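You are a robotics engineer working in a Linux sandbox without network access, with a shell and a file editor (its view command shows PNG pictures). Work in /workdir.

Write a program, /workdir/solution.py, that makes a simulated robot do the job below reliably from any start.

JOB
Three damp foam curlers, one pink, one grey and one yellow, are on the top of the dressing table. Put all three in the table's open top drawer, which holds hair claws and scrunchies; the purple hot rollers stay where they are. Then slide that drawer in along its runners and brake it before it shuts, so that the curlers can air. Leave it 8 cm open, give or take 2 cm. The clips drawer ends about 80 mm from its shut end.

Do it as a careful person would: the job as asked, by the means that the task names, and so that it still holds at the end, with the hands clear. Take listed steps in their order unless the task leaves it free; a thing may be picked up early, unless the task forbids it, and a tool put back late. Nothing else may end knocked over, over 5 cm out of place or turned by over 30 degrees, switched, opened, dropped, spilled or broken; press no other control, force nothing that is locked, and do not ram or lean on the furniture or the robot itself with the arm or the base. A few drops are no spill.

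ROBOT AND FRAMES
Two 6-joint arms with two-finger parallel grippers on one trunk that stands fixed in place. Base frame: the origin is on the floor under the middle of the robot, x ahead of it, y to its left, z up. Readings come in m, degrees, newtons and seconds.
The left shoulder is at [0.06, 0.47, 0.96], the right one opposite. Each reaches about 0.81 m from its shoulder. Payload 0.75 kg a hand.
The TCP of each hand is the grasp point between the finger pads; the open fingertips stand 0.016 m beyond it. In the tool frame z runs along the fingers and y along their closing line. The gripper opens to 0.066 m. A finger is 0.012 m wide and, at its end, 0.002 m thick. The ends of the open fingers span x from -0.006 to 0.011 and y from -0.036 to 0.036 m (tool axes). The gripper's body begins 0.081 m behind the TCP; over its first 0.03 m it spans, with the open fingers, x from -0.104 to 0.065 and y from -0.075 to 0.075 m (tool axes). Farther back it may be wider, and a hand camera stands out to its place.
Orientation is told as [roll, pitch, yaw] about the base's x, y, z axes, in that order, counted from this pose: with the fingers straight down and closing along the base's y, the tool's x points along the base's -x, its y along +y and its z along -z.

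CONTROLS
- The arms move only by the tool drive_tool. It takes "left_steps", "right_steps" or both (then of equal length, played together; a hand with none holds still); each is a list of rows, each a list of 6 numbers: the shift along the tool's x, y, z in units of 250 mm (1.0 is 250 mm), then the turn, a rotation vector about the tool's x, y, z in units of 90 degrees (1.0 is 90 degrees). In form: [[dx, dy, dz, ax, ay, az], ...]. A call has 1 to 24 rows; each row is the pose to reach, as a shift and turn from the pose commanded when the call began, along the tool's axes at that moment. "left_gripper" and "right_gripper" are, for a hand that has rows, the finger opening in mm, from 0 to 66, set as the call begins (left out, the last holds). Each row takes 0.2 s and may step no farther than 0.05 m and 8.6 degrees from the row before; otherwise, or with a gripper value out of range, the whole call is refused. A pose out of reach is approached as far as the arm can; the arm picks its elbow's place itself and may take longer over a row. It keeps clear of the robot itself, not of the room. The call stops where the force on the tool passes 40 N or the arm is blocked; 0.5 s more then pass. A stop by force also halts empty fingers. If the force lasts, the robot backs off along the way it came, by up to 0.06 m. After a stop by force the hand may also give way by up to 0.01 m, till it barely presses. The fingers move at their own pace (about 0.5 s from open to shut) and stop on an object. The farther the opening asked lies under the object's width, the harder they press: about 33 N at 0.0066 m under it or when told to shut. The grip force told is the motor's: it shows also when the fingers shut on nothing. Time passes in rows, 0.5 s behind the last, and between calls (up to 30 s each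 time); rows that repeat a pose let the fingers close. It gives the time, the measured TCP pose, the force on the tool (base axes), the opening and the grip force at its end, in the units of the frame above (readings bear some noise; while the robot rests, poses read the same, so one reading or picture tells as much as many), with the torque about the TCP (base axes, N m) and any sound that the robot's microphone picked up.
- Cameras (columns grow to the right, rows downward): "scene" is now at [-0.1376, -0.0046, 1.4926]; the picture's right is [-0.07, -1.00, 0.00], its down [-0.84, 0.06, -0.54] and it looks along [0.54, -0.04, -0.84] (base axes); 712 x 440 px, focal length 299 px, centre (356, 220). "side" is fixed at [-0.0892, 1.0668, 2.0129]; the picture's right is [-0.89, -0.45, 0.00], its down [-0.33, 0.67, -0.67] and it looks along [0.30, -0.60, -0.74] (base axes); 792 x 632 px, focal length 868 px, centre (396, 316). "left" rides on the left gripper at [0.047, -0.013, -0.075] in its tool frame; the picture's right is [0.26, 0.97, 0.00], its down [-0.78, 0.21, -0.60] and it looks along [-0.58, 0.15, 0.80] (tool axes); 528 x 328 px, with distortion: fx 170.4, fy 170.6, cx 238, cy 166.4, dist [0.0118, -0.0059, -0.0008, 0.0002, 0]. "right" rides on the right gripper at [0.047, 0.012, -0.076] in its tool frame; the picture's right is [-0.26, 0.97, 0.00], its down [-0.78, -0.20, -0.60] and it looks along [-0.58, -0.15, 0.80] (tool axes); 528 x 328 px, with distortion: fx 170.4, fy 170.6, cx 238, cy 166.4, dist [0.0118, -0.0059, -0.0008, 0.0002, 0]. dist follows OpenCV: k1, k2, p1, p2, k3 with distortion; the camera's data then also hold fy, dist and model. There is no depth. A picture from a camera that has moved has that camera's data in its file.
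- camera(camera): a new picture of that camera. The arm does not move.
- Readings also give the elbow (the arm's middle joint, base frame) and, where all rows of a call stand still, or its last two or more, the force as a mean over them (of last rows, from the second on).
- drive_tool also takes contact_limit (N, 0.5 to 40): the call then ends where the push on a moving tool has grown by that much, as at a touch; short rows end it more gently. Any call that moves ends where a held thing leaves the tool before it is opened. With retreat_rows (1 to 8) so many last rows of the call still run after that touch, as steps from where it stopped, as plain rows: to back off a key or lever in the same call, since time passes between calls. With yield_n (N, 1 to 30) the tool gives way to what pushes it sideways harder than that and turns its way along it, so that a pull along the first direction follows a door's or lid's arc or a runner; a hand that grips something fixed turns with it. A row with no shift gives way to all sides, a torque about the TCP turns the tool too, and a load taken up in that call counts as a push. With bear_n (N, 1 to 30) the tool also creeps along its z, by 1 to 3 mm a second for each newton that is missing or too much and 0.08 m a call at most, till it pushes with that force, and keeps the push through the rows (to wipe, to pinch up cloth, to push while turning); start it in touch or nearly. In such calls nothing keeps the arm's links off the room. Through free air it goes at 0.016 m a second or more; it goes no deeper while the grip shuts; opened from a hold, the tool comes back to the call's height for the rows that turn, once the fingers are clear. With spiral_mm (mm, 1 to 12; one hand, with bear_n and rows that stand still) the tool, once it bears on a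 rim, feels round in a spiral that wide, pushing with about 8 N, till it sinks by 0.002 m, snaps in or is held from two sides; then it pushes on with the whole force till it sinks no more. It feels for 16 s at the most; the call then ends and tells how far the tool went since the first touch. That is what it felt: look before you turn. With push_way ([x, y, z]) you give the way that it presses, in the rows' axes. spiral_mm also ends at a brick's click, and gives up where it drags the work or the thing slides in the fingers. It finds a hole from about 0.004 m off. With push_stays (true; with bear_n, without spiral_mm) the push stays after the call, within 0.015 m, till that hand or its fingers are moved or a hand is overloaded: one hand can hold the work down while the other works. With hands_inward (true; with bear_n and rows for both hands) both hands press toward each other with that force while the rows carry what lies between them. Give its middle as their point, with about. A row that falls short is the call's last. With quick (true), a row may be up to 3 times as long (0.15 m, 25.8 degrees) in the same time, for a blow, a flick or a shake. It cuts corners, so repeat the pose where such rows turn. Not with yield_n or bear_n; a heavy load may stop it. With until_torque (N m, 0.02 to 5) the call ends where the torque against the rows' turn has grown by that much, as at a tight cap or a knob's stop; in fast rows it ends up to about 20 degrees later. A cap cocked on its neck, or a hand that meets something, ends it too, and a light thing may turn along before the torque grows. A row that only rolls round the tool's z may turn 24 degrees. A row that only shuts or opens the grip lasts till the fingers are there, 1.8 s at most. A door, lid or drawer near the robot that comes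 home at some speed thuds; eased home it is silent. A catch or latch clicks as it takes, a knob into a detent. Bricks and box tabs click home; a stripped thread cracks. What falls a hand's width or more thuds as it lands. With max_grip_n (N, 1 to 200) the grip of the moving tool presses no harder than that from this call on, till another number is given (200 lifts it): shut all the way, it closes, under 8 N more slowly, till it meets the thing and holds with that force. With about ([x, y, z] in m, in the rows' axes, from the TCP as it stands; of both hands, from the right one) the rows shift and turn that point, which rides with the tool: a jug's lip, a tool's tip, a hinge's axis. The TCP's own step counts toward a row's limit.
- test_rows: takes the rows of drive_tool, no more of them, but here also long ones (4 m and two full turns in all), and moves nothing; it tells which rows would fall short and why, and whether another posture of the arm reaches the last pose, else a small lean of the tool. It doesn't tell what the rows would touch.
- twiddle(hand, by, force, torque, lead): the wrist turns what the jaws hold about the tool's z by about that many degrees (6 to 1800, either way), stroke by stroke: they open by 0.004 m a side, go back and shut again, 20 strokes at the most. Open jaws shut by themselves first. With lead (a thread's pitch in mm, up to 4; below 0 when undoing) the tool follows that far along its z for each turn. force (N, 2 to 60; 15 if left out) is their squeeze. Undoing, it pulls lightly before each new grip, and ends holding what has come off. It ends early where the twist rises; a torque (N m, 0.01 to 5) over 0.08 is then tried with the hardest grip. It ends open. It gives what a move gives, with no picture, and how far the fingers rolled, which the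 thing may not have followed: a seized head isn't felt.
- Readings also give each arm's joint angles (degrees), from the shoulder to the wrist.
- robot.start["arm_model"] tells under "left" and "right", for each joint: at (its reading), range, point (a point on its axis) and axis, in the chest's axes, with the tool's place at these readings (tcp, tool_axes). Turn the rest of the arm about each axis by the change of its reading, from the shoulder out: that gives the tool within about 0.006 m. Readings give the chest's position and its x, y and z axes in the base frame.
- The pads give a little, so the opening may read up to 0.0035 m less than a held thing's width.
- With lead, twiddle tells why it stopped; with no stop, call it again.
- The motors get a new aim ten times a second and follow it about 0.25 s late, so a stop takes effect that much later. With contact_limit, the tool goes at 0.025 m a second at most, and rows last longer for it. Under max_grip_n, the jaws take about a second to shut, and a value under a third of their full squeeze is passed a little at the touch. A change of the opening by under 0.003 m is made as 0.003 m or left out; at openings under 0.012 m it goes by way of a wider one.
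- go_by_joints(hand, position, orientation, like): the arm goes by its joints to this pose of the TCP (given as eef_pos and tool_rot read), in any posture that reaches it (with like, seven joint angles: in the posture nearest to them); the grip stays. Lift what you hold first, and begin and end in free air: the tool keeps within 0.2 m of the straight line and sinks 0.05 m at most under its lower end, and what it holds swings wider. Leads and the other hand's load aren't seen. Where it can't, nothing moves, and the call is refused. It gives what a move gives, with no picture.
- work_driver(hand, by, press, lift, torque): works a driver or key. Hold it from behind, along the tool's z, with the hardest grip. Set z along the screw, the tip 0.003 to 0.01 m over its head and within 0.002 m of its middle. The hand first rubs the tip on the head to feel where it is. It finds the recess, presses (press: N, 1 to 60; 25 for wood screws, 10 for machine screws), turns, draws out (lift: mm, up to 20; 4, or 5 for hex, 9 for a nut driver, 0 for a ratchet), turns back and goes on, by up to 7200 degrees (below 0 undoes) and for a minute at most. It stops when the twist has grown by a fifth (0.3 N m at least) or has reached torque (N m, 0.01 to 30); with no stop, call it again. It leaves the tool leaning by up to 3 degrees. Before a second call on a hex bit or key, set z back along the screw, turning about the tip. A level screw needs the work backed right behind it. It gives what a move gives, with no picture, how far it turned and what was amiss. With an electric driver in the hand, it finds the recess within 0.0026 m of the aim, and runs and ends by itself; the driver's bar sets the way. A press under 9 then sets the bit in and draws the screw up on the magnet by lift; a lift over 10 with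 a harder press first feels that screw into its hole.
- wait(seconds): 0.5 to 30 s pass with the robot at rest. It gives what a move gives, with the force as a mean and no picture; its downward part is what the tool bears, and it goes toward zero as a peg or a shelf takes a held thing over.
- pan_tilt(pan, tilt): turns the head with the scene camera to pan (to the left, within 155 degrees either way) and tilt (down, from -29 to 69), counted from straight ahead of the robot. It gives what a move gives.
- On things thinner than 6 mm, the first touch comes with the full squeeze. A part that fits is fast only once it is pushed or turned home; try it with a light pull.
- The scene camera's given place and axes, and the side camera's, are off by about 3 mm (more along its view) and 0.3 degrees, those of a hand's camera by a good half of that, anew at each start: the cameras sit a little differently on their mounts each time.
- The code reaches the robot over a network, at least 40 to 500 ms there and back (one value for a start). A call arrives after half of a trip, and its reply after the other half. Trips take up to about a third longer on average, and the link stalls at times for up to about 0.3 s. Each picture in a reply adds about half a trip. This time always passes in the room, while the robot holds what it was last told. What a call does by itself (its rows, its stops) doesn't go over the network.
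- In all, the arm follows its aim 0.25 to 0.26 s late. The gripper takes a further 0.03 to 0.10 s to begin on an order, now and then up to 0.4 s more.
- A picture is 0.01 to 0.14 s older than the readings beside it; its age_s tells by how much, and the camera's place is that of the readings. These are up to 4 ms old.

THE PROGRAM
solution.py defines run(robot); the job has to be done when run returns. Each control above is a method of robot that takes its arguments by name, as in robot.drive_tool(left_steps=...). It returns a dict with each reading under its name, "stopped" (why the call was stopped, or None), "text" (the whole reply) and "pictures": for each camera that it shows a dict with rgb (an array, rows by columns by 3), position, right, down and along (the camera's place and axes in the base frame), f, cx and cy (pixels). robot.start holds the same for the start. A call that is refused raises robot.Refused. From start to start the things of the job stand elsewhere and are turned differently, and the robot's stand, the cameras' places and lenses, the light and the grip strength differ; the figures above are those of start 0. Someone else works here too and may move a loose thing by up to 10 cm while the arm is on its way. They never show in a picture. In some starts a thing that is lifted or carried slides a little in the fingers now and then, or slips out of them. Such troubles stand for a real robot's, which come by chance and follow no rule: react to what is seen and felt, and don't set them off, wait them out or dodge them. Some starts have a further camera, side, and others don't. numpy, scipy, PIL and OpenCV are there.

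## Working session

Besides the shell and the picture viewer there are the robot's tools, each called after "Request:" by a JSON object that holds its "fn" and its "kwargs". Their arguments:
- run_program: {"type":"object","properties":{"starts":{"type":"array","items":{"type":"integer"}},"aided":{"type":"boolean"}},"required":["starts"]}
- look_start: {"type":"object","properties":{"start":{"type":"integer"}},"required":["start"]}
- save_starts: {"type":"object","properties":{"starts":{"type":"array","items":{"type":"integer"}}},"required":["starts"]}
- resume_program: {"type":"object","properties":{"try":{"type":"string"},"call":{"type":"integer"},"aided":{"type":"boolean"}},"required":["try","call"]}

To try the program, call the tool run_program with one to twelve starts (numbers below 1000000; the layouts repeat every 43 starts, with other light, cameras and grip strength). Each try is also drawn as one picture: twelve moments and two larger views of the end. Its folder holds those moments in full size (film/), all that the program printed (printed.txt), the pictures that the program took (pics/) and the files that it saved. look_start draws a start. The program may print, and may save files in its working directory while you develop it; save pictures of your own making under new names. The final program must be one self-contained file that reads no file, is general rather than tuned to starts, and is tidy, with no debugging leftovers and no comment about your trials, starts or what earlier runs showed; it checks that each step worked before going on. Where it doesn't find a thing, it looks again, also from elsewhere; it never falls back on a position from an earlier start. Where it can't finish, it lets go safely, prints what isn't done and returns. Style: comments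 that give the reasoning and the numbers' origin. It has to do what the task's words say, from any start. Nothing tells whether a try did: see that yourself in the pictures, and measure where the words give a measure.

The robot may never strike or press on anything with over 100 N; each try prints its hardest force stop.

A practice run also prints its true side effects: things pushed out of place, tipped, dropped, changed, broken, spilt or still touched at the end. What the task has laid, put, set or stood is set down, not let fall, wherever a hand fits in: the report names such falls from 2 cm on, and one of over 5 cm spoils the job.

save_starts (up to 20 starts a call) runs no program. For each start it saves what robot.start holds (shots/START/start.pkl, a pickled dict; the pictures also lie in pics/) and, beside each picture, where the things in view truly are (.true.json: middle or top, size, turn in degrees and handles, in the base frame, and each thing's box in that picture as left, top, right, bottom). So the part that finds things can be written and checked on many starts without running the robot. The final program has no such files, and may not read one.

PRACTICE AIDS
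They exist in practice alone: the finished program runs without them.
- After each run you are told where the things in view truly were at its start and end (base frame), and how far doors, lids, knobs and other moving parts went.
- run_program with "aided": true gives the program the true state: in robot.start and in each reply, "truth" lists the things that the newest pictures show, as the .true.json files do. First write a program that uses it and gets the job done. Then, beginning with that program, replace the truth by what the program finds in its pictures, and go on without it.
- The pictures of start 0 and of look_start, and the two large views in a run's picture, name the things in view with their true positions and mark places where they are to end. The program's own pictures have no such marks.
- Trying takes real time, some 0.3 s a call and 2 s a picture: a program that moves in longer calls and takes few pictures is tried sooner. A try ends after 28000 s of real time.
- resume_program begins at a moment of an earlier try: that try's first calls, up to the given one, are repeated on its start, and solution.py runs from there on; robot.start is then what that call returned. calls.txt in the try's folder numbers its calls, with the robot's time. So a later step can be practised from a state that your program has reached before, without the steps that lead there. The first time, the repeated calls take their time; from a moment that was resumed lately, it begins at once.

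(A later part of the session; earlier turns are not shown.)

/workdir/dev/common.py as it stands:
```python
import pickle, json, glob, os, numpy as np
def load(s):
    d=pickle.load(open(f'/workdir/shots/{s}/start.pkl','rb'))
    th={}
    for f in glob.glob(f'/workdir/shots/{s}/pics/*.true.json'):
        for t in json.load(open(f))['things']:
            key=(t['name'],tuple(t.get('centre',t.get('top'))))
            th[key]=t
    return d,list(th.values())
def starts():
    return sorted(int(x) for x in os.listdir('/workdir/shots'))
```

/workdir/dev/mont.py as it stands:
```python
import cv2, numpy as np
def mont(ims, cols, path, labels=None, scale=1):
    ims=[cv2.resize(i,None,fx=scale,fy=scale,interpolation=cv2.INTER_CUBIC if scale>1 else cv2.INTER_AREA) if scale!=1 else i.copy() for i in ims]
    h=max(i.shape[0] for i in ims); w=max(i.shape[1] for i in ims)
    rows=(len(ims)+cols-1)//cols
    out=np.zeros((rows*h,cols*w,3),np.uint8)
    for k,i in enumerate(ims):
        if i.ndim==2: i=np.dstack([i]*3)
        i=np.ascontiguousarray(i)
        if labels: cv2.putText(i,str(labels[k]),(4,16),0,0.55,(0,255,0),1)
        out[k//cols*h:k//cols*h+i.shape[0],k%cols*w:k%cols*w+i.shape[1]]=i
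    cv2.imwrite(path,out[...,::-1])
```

View /workdir/dev/v/scene0.png

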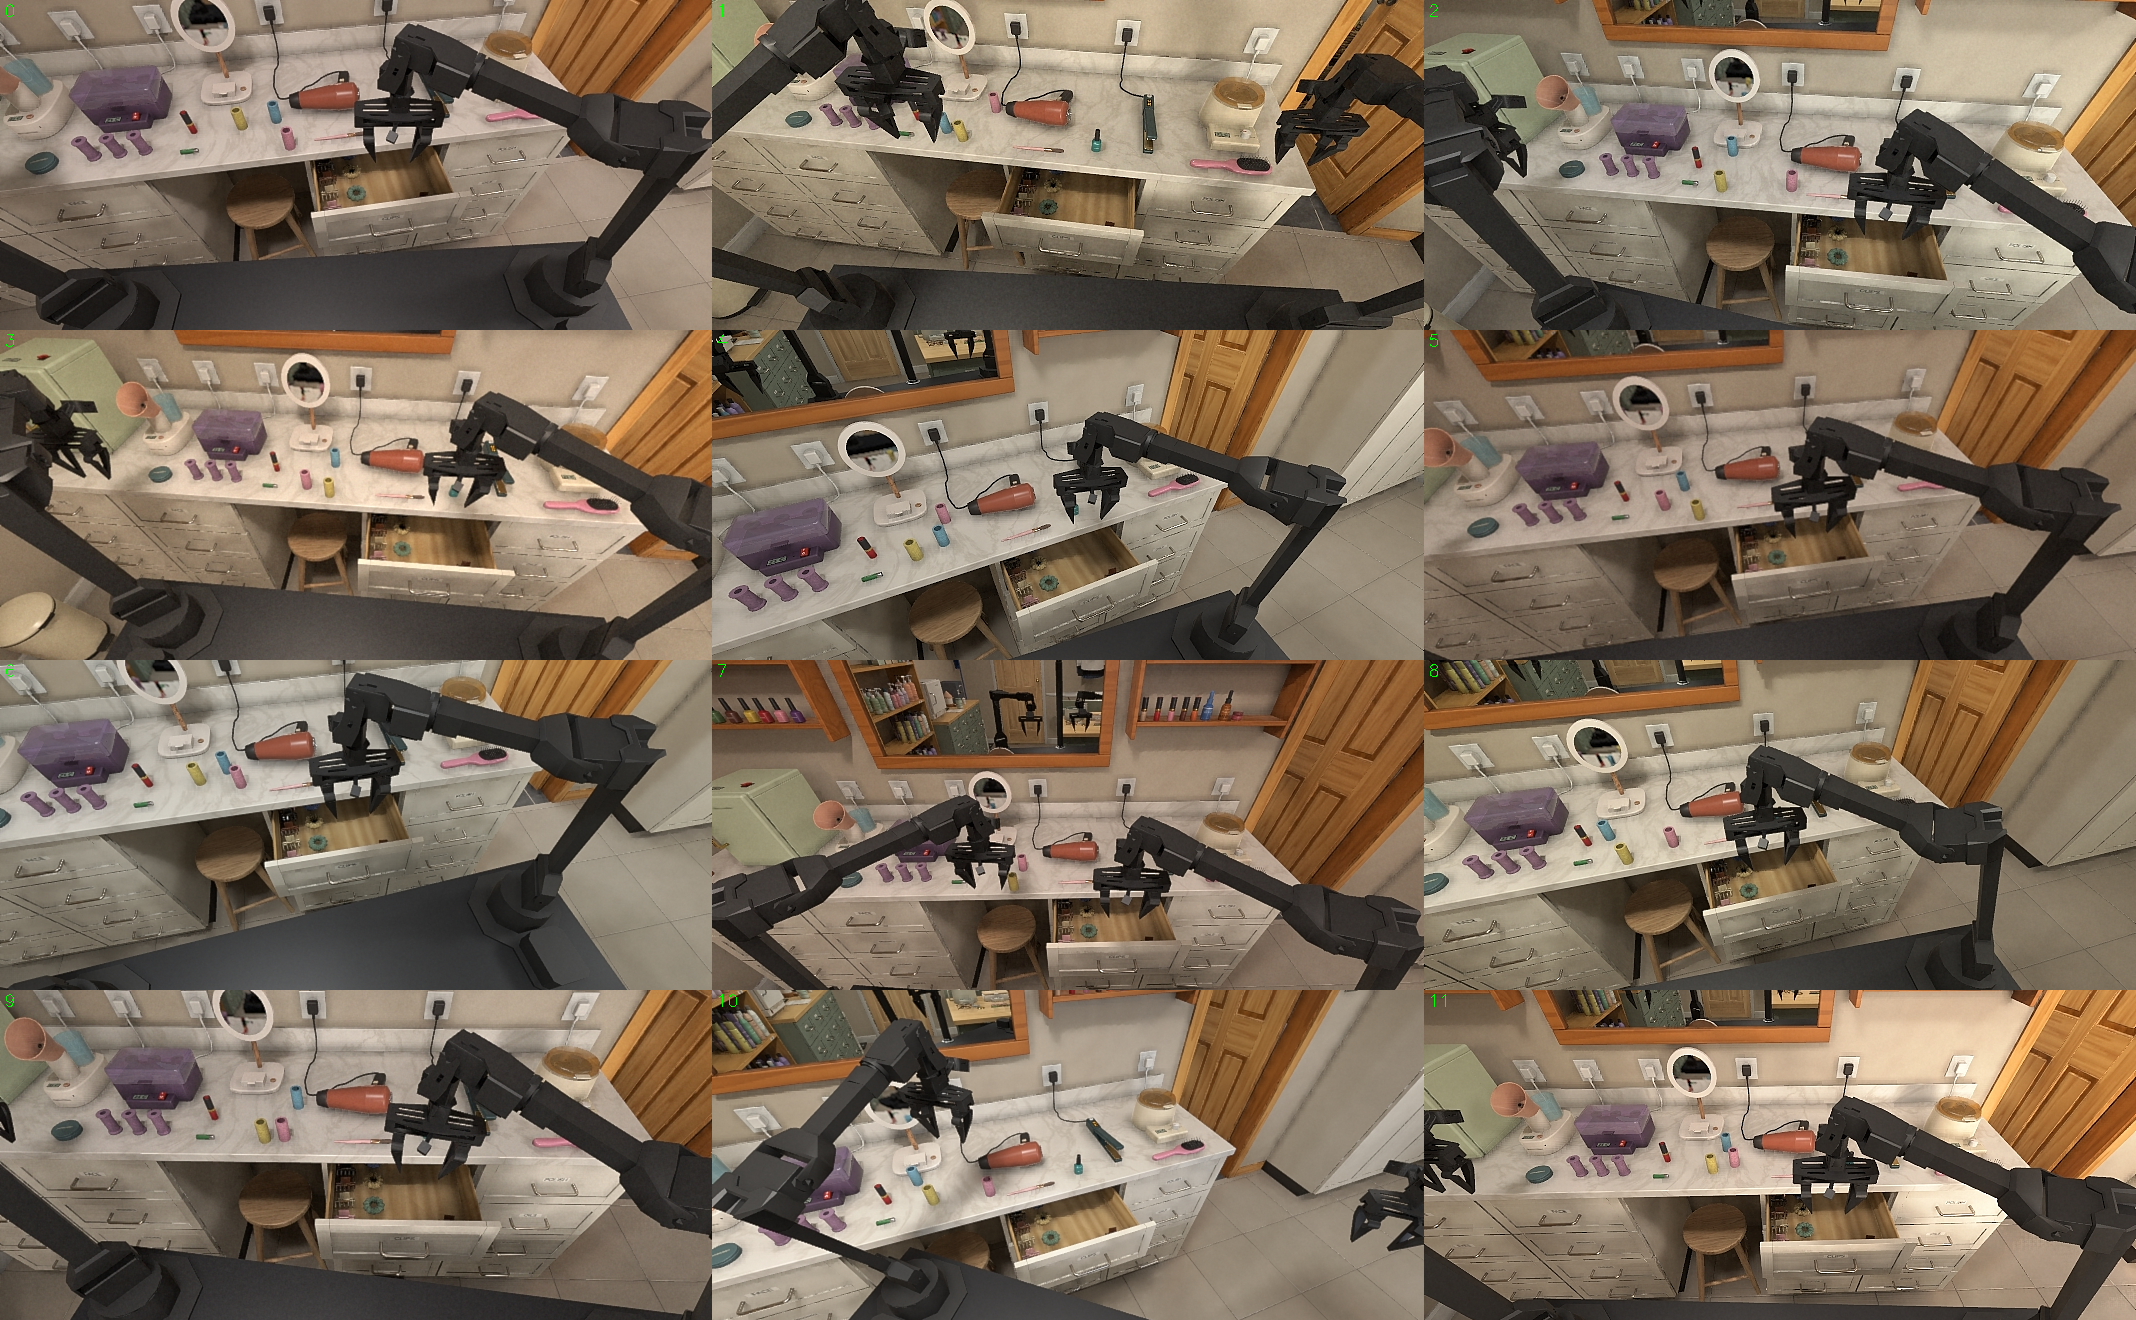

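View /workdir/dev/v/scene12.png

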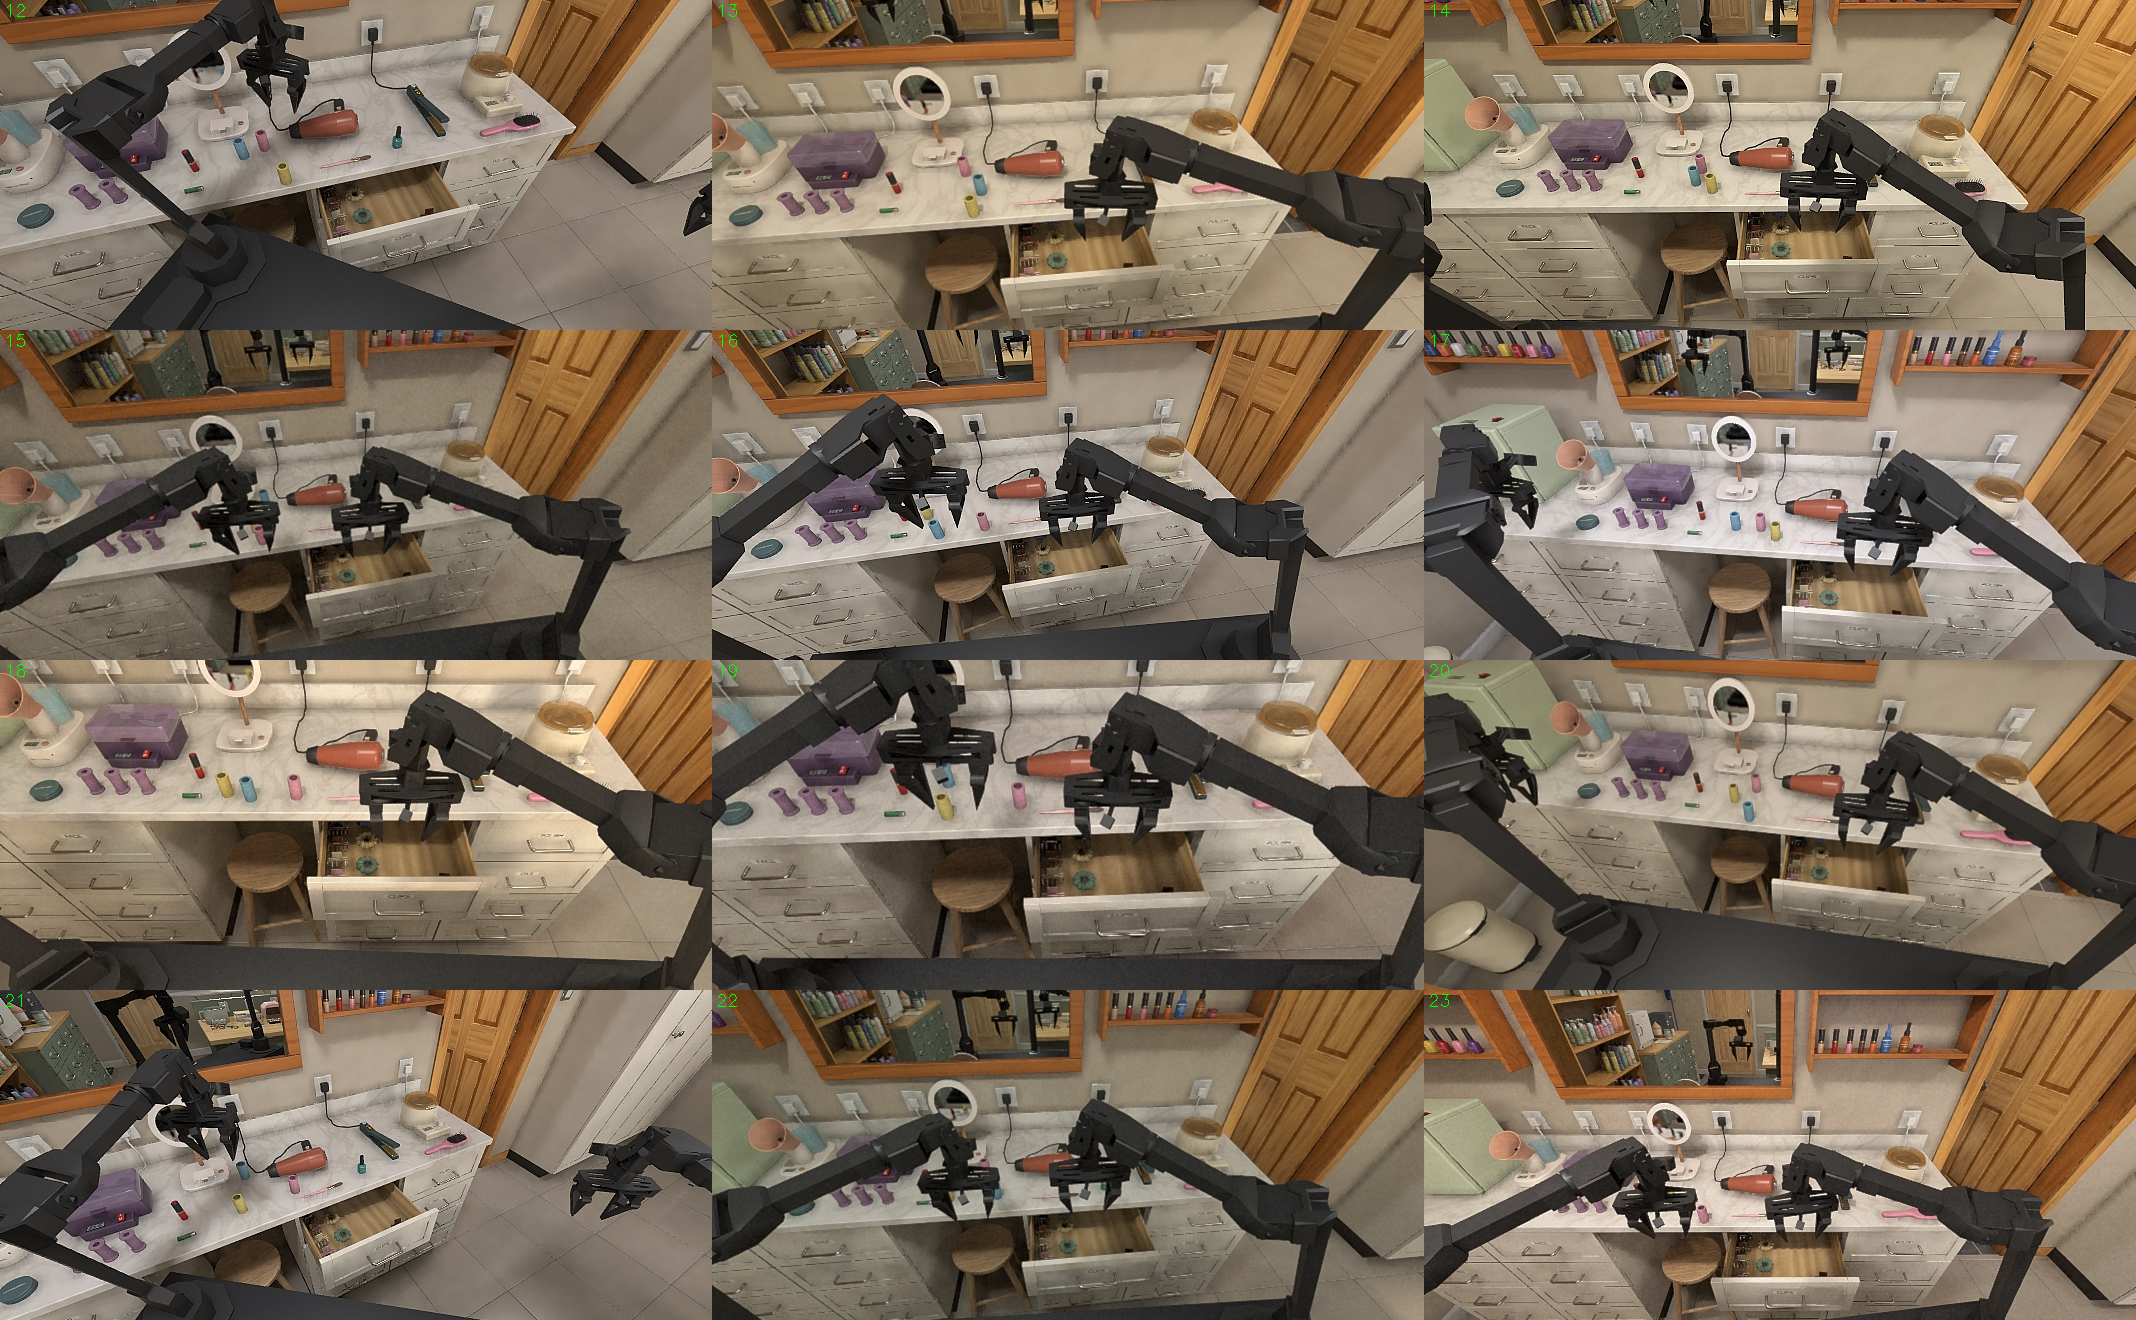

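```bash
cd /workdir/dev; cat >> common.py <<'E'
def frame(th):
    """origin: handle at start (z=0); u: into table; v: left"""
    h=[t for t in th if t['name']=='clips drawer' and 'handles' in t][0]
    tp=[t for t in th if t['name']=='clips drawer' and 'top' in t][0]
    o=np.array(h['handles'][0]); u=np.array(tp['top'])-o; u[2]=0; u/=np.linalg.norm(u); o[2]=0
    return o,np.array([u,[-u[1],u[0],0],[0,0,1]])
E
python3 -c "
from common import *
from mont import *
import collections
A=collections.defaultdict(list)
for s in starts():
    d,th=load(s); o,R=frame(th)
    for t in th:
        p=R@(np.array(t.get('centre',t.get('top')))-o)
        A[t['name']+('T' if 'top' in t else ''),str(t.get('size'))].append(p)
np.set_printoptions(precision=3,suppress=True)
for k,v in A.items():
    v=np.array(v);print(k,len(v),v.mean(0),v.min(0),v.max(0))
ims=[]
for s in (18,19,9,30):
    d,th=load(s)
    b=[t for t in json.load(open(f'../shots/{s}/pics/000_scene.true.json'))['things'] if t['name']=='clips drawer' and 'box' in t][0]['box']
    ims.append(d['pictures']['scene']['rgb'][b[1]-20:b[3]+20,b[0]-20:b[2]+20])
mont(ims,2,'v/a.png',scale=4)
mont([load(s)[0]['pictures']['side']['rgb'] for s in (1,2,10,21)],2,'v/b.png')
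"
```

```text
('foam curler', '[0.033, 0.033, 0.062]') 120 [0.344 0.367 0.891] [0.257 0.191 0.891] [0.497 0.513 0.891]
('clips drawerT', '[0.396, 0.456]') 40 [0.292 0.    0.665] [ 0.291 -0.     0.665] [0.293 0.    0.665]
('clips drawer', 'None') 40 [ 0.224 -0.     0.699] [ 0.223 -0.001  0.699] [0.224 0.001 0.699]
('hot roller', '[0.036, 0.036, 0.062]') 70 [0.323 0.749 0.891] [0.321 0.679 0.891] [0.325 0.821 0.891]
('powder compact lid', 'None') 23 [0.313 0.95  0.875] [0.311 0.949 0.875] [0.316 0.951 0.875]
('powder compact', '[0.072, 0.072, 0.011]') 22 [0.313 0.95  0.866] [0.311 0.949 0.866] [0.316 0.951 0.866]
('makeup brush', '[0.163, 0.011, 0.014]') 39 [0.283 0.109 0.866] [0.282 0.108 0.866] [0.284 0.109 0.866]
('steamer key', 'None') 9 [0.451 0.988 0.922] [0.449 0.987 0.922] [0.454 0.989 0.922]
('nail polish cap', '[0.016, 0.016, 0.065]') 36 [ 0.313 -0.07   0.902] [ 0.312 -0.071  0.902] [ 0.314 -0.069  0.902]
('hot roller switch', 'None') 5 [0.438 0.71  0.897] [0.436 0.709 0.897] [0.44  0.711 0.897]
('nail polish bottle', '[0.028, 0.028, 0.038]') 34 [ 0.313 -0.07   0.879] [ 0.312 -0.071  0.879] [ 0.314 -0.069  0.879]
('rechargeable battery', '[0.05, 0.013, 0.013]') 16 [0.293 0.55  0.867] [0.292 0.549 0.867] [0.295 0.55  0.867]
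('hairbrush', '[0.234, 0.068, 0.04]') 2 [ 0.289 -0.47   0.88 ] [ 0.289 -0.47   0.88 ] [ 0.289 -0.47   0.88 ]
('wax warmer dial', 'None') 2 [ 0.395 -0.518  0.904] [ 0.395 -0.518  0.904] [ 0.395 -0.518  0.904]
('wax warmer lid', 'None') 2 [ 0.512 -0.49   0.975] [ 0.512 -0.49   0.975] [ 0.512 -0.49   0.975]
('wax warmer', '[0.172, 0.241, 0.104]') 2 [ 0.478 -0.491  0.912] [ 0.478 -0.491  0.912] [ 0.479 -0.49   0.912]
('straightener jaw', 'None') 2 [ 0.405 -0.23   0.905] [ 0.405 -0.23   0.905] [ 0.405 -0.23   0.905]
('polish drawer', 'None') 1 [ 0.433 -0.46   0.699] [ 0.433 -0.46   0.699] [ 0.433 -0.46   0.699]
('scrunchie', '[0.066, 0.066, 0.02]') 53 [0.108 0.026 0.675] [ 0.104 -0.028  0.675] [0.207 0.075 0.675]
('facial steamer', '[0.13, 0.226, 0.227]') 1 [0.533 1.009 0.973] [0.533 1.009 0.973] [0.533 1.009 0.973]
('lipstick cap', '[0.021, 0.021, 0.042]') 8 [0.383 0.55  0.911] [0.382 0.549 0.911] [0.384 0.55  0.911]
('lipstick', '[0.021, 0.021, 0.03]') 6 [0.383 0.55  0.875] [0.382 0.549 0.875] [0.384 0.55  0.875]
('hair claw jaw', 'None') 24 [0.107 0.101 0.68 ] [ 0.08  -0.139  0.68 ] [0.14  0.164 0.68 ]
('hair claw', '[0.06, 0.016, 0.047]') 17 [0.117 0.127 0.688] [ 0.097 -0.142  0.688] [0.158 0.164 0.688]
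('hair dryer', '[0.22, 0.198, 0.08]') 5 [0.494 0.128 0.885] [0.494 0.128 0.885] [0.495 0.129 0.885]
('hair dryer switch', 'None') 5 [0.491 0.075 0.911] [0.491 0.074 0.911] [0.492 0.075 0.911]
('makeup mirror head', 'None') 4 [0.615 0.46  1.06 ] [0.614 0.459 1.06 ] [0.617 0.46  1.06 ]
('mirror light key', 'None') 4 [0.553 0.402 0.878] [0.552 0.401 0.878] [0.554 0.402 0.878]
('battery cover', 'None') 4 [0.541 0.46  0.894] [0.54  0.459 0.894] [0.542 0.461 0.894]
('lighted makeup mirror', '[0.17, 0.17, 0.17]') 1 [0.583 0.459 0.945] [0.583 0.459 0.945] [0.583 0.459 0.945]
```

View /workdir/dev/v/a.png

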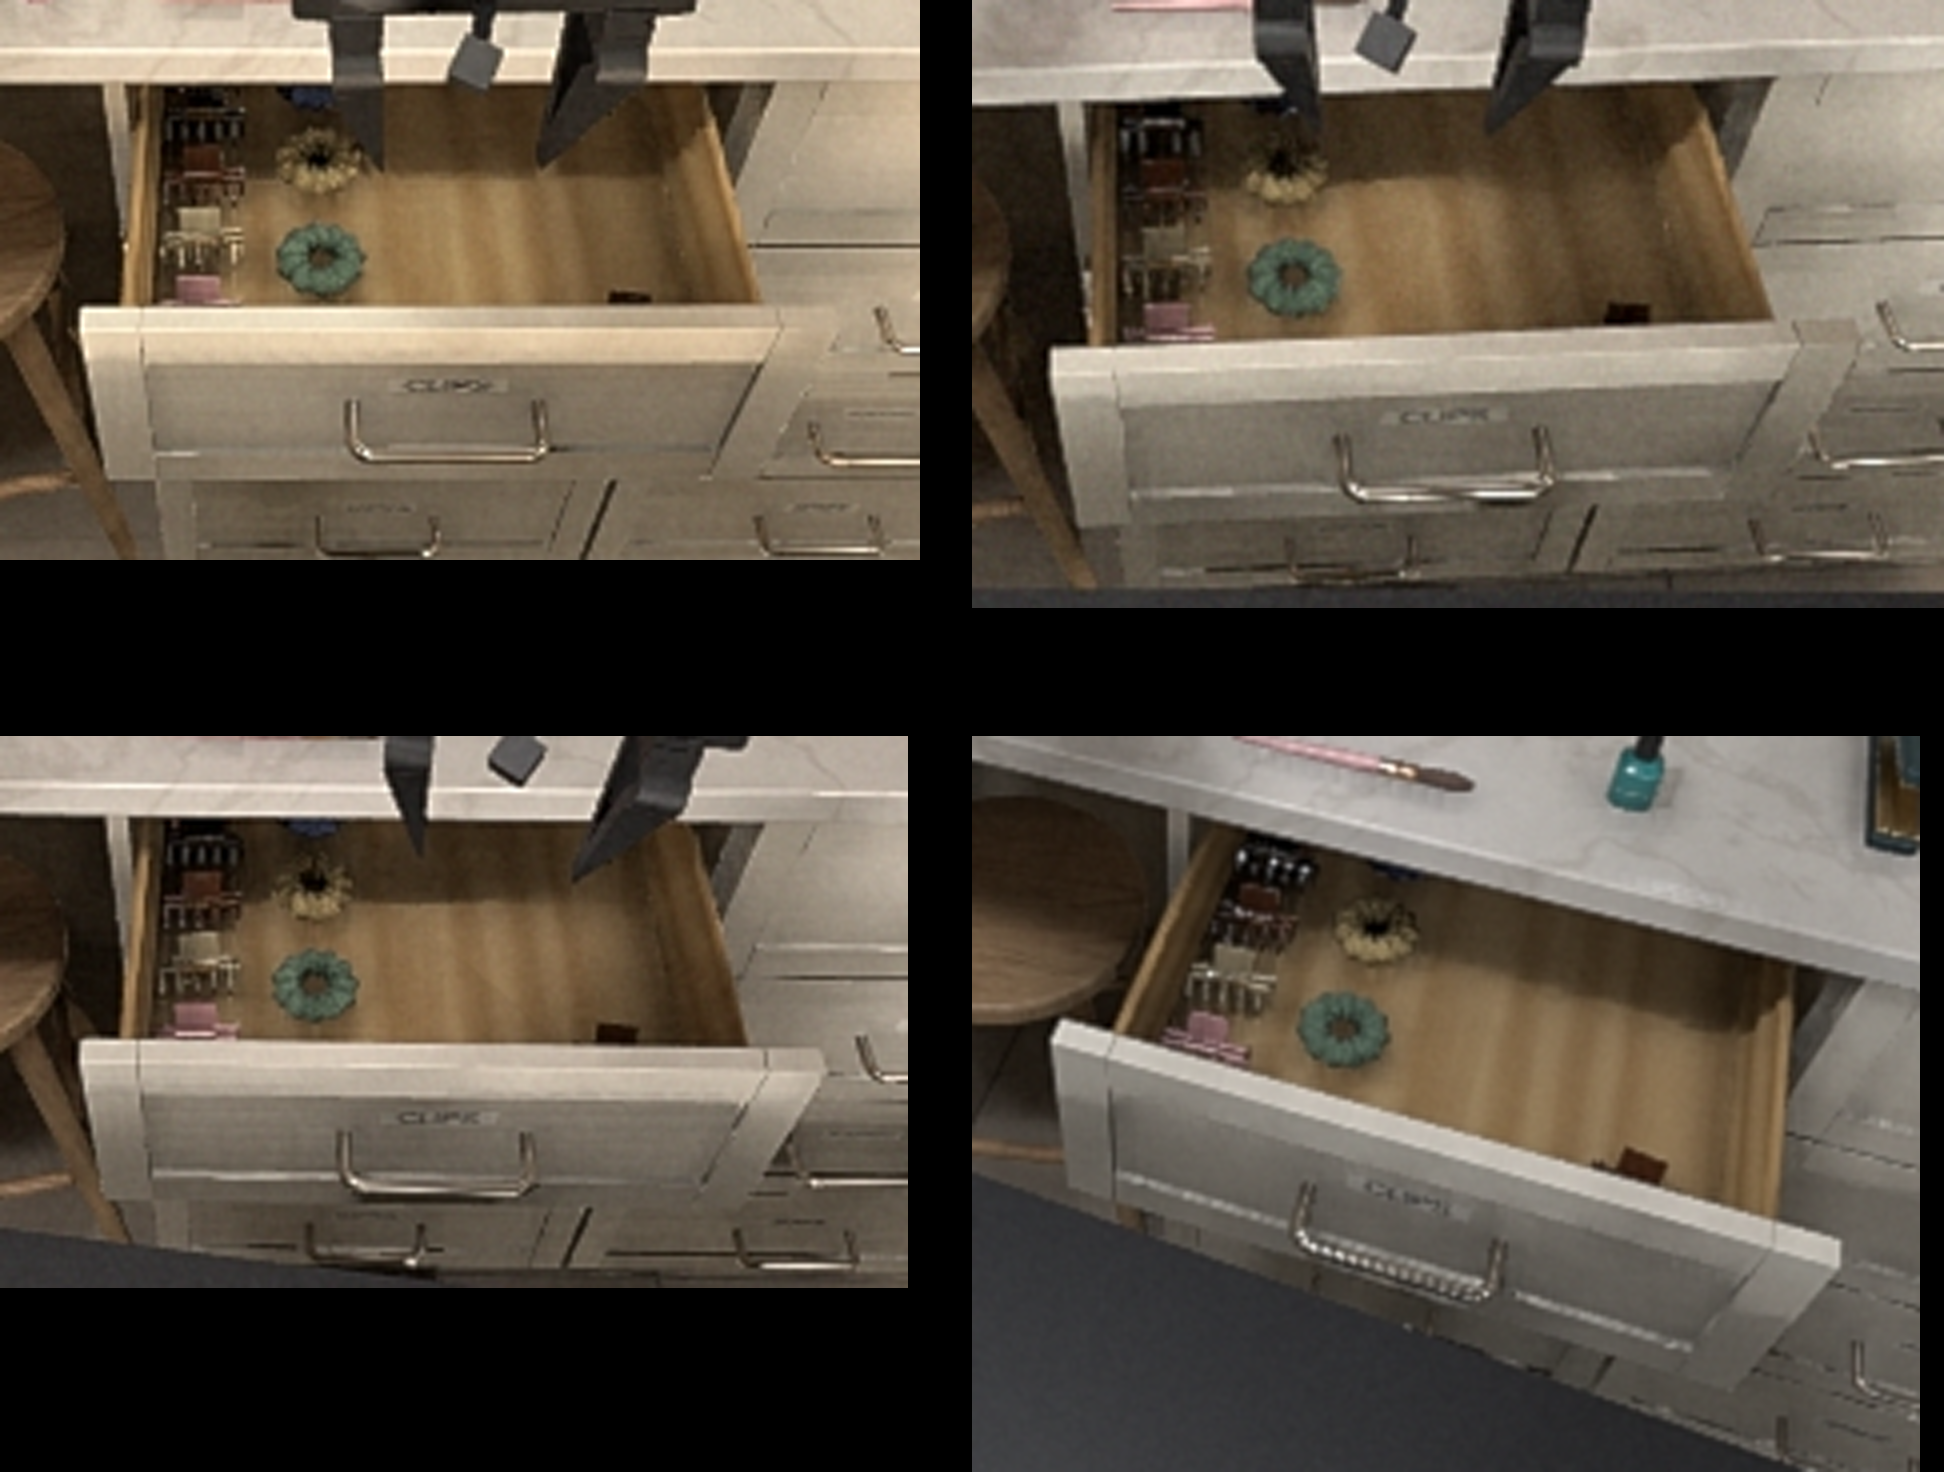

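View /workdir/dev/v/b.png

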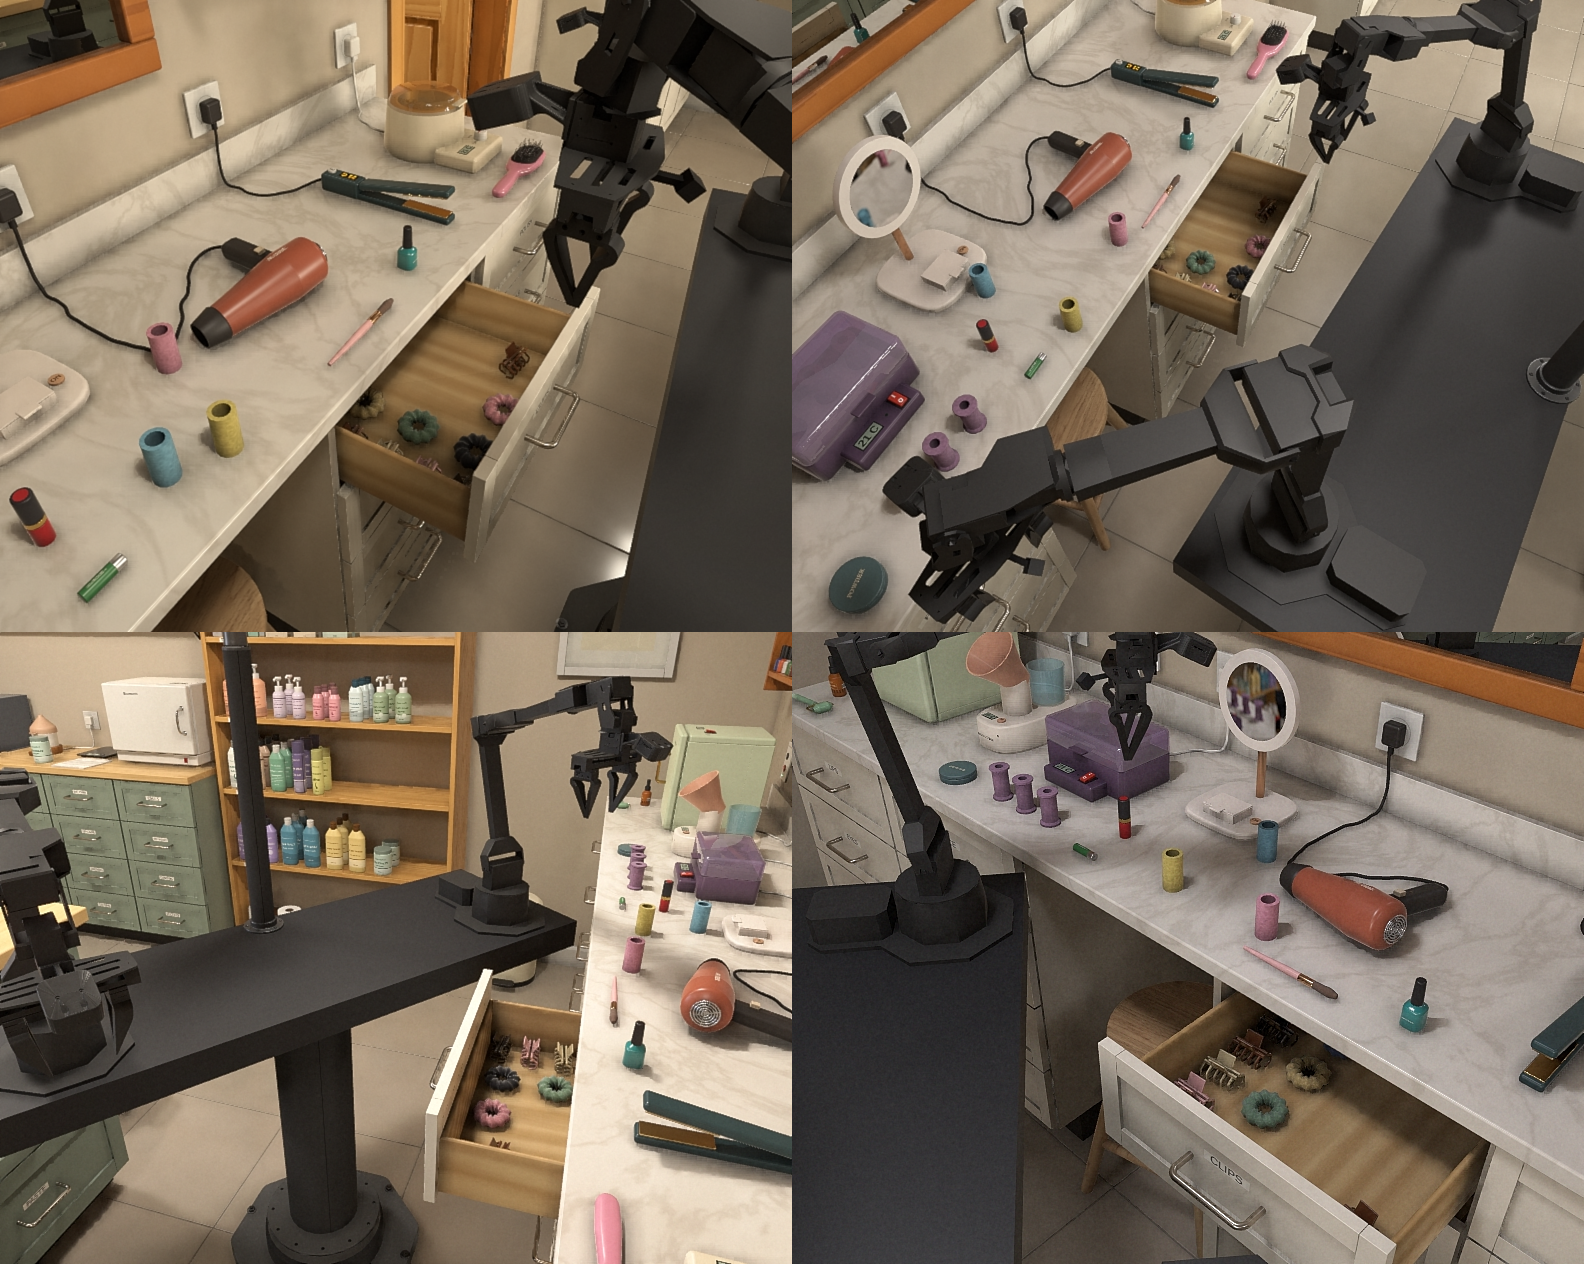

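```bash
cd /workdir/dev; cat >> common.py <<'E'
import cv2
def proj(p,P):
    P=np.asarray(P,float); d=P-p['position']
    z=d@p['along']; x=d@p['right']/z; y=d@p['down']/z
    if 'dist' in p:
        k1,k2,p1,p2,k3=p['dist']; r=x*x+y*y; g=1+k1*r+k2*r*r+k3*r**3
        x,y=x*g+2*p1*x*y+p2*(r+2*x*x), y*g+p1*(r+2*y*y)+2*p2*x*y
    return np.stack([p['cx']+p['f']*x,p['cy']+p.get('fy',p['f'])*y],-1)
def samp(im,uv):
    return cv2.remap(im,uv[...,0].astype('f4'),uv[...,1].astype('f4'),cv2.INTER_LINEAR)
E
cat > geo.py <<'E'
from common import *
from mont import *
D=[load(s) for s in starts()]
for d,th in D[:12]:
    o,R=frame(th); print(np.round(R@(d['pictures']['side']['position']-o),2),[ (c,d['pictures'][c]['f'],d['pictures'][c]['cx'],d['pictures'][c]['cy'],d['pictures'][c].get('dist'),d['pictures'][c].get('model'),d['pictures'][c]['rgb'].shape) for c in ('left',)])
ims=[]
for cam in ('scene','side'):
  for z in (0.86,0.82,0.665):
    U,V=np.meshgrid(np.arange(0.45,-0.05,-0.001),np.arange(0.3,-0.3,-0.001),indexing='ij')
    P=np.stack([U,V,U*0+z],-1)
    a=[]
    for d,th in D:
        o,R=frame(th); p=d['pictures'][cam]
        a.append(samp(p['rgb'],proj(p,P@R+o)-0.5))
    m=np.median(a,0).astype('u1')
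    for k in range(0,500,50): cv2.line(m,(0,k),(12,k),(255,0,0)); cv2.putText(m,'%.2f'%(0.45-k/1000),(14,k+4),0,0.35,(255,255,0))
    for k in range(0,600,50): cv2.line(m,(k,488),(k,500),(255,0,0))
    ims.append(m)
mont(ims,3,'v/a.png')
E
python3 geo.py
```

```text
[-0.25  1.25  2.01] [('left', 170.4, 238.0, 166.4, array([ 0.0118, -0.0059, -0.0008,  0.0002,  0.    ]), 'radial', (328, 528, 3))]
[-0.12  0.69  1.45] [('left', 170.4, 238.0, 166.4, array([ 0.0118, -0.0059, -0.0008,  0.0002,  0.    ]), 'radial', (328, 528, 3))]
[-0.18  0.95  1.81] [('left', 170.4, 238.0, 166.4, array([ 0.0118, -0.0059, -0.0008,  0.0002,  0.    ]), 'radial', (328, 528, 3))]
[-0.27  1.01  1.74] [('left', 170.4, 238.0, 166.4, array([ 0.0118, -0.0059, -0.0008,  0.0002,  0.    ]), 'radial', (328, 528, 3))]
[-0.27  1.08  2.17] [('left', 170.4, 238.0, 166.4, array([ 0.0118, -0.0059, -0.0008,  0.0002,  0.    ]), 'radial', (328, 528, 3))]
[0.1  1.28 1.57] [('left', 170.4, 238.0, 166.4, array([ 0.0118, -0.0059, -0.0008,  0.0002,  0.    ]), 'radial', (328, 528, 3))]
[0.28 1.14 1.7 ] [('left', 170.4, 238.0, 166.4, array([ 0.0118, -0.0059, -0.0008,  0.0002,  0.    ]), 'radial', (328, 528, 3))]
[-0.18 -0.95  1.62] [('left', 170.4, 238.0, 166.4, array([ 0.0118, -0.0059, -0.0008,  0.0002,  0.    ]), 'radial', (328, 528, 3))]
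[0.01 1.17 1.69] [('left', 170.4, 238.0, 166.4, array([ 0.0118, -0.0059, -0.0008,  0.0002,  0.    ]), 'radial', (328, 528, 3))]
[0.24 1.28 1.49] [('left', 170.4, 238.0, 166.4, array([ 0.0118, -0.0059, -0.0008,  0.0002,  0.    ]), 'radial', (328, 528, 3))]
[ 0.22 -0.95  1.47] [('left', 170.4, 238.0, 166.4, array([ 0.0118, -0.0059, -0.0008,  0.0002,  0.    ]), 'radial', (328, 528, 3))]
[-0.29  1.04  2.16] [('left', 170.4, 238.0, 166.4, array([ 0.0118, -0.0059, -0.0008,  0.0002,  0.    ]), 'radial', (328, 528, 3))]
```

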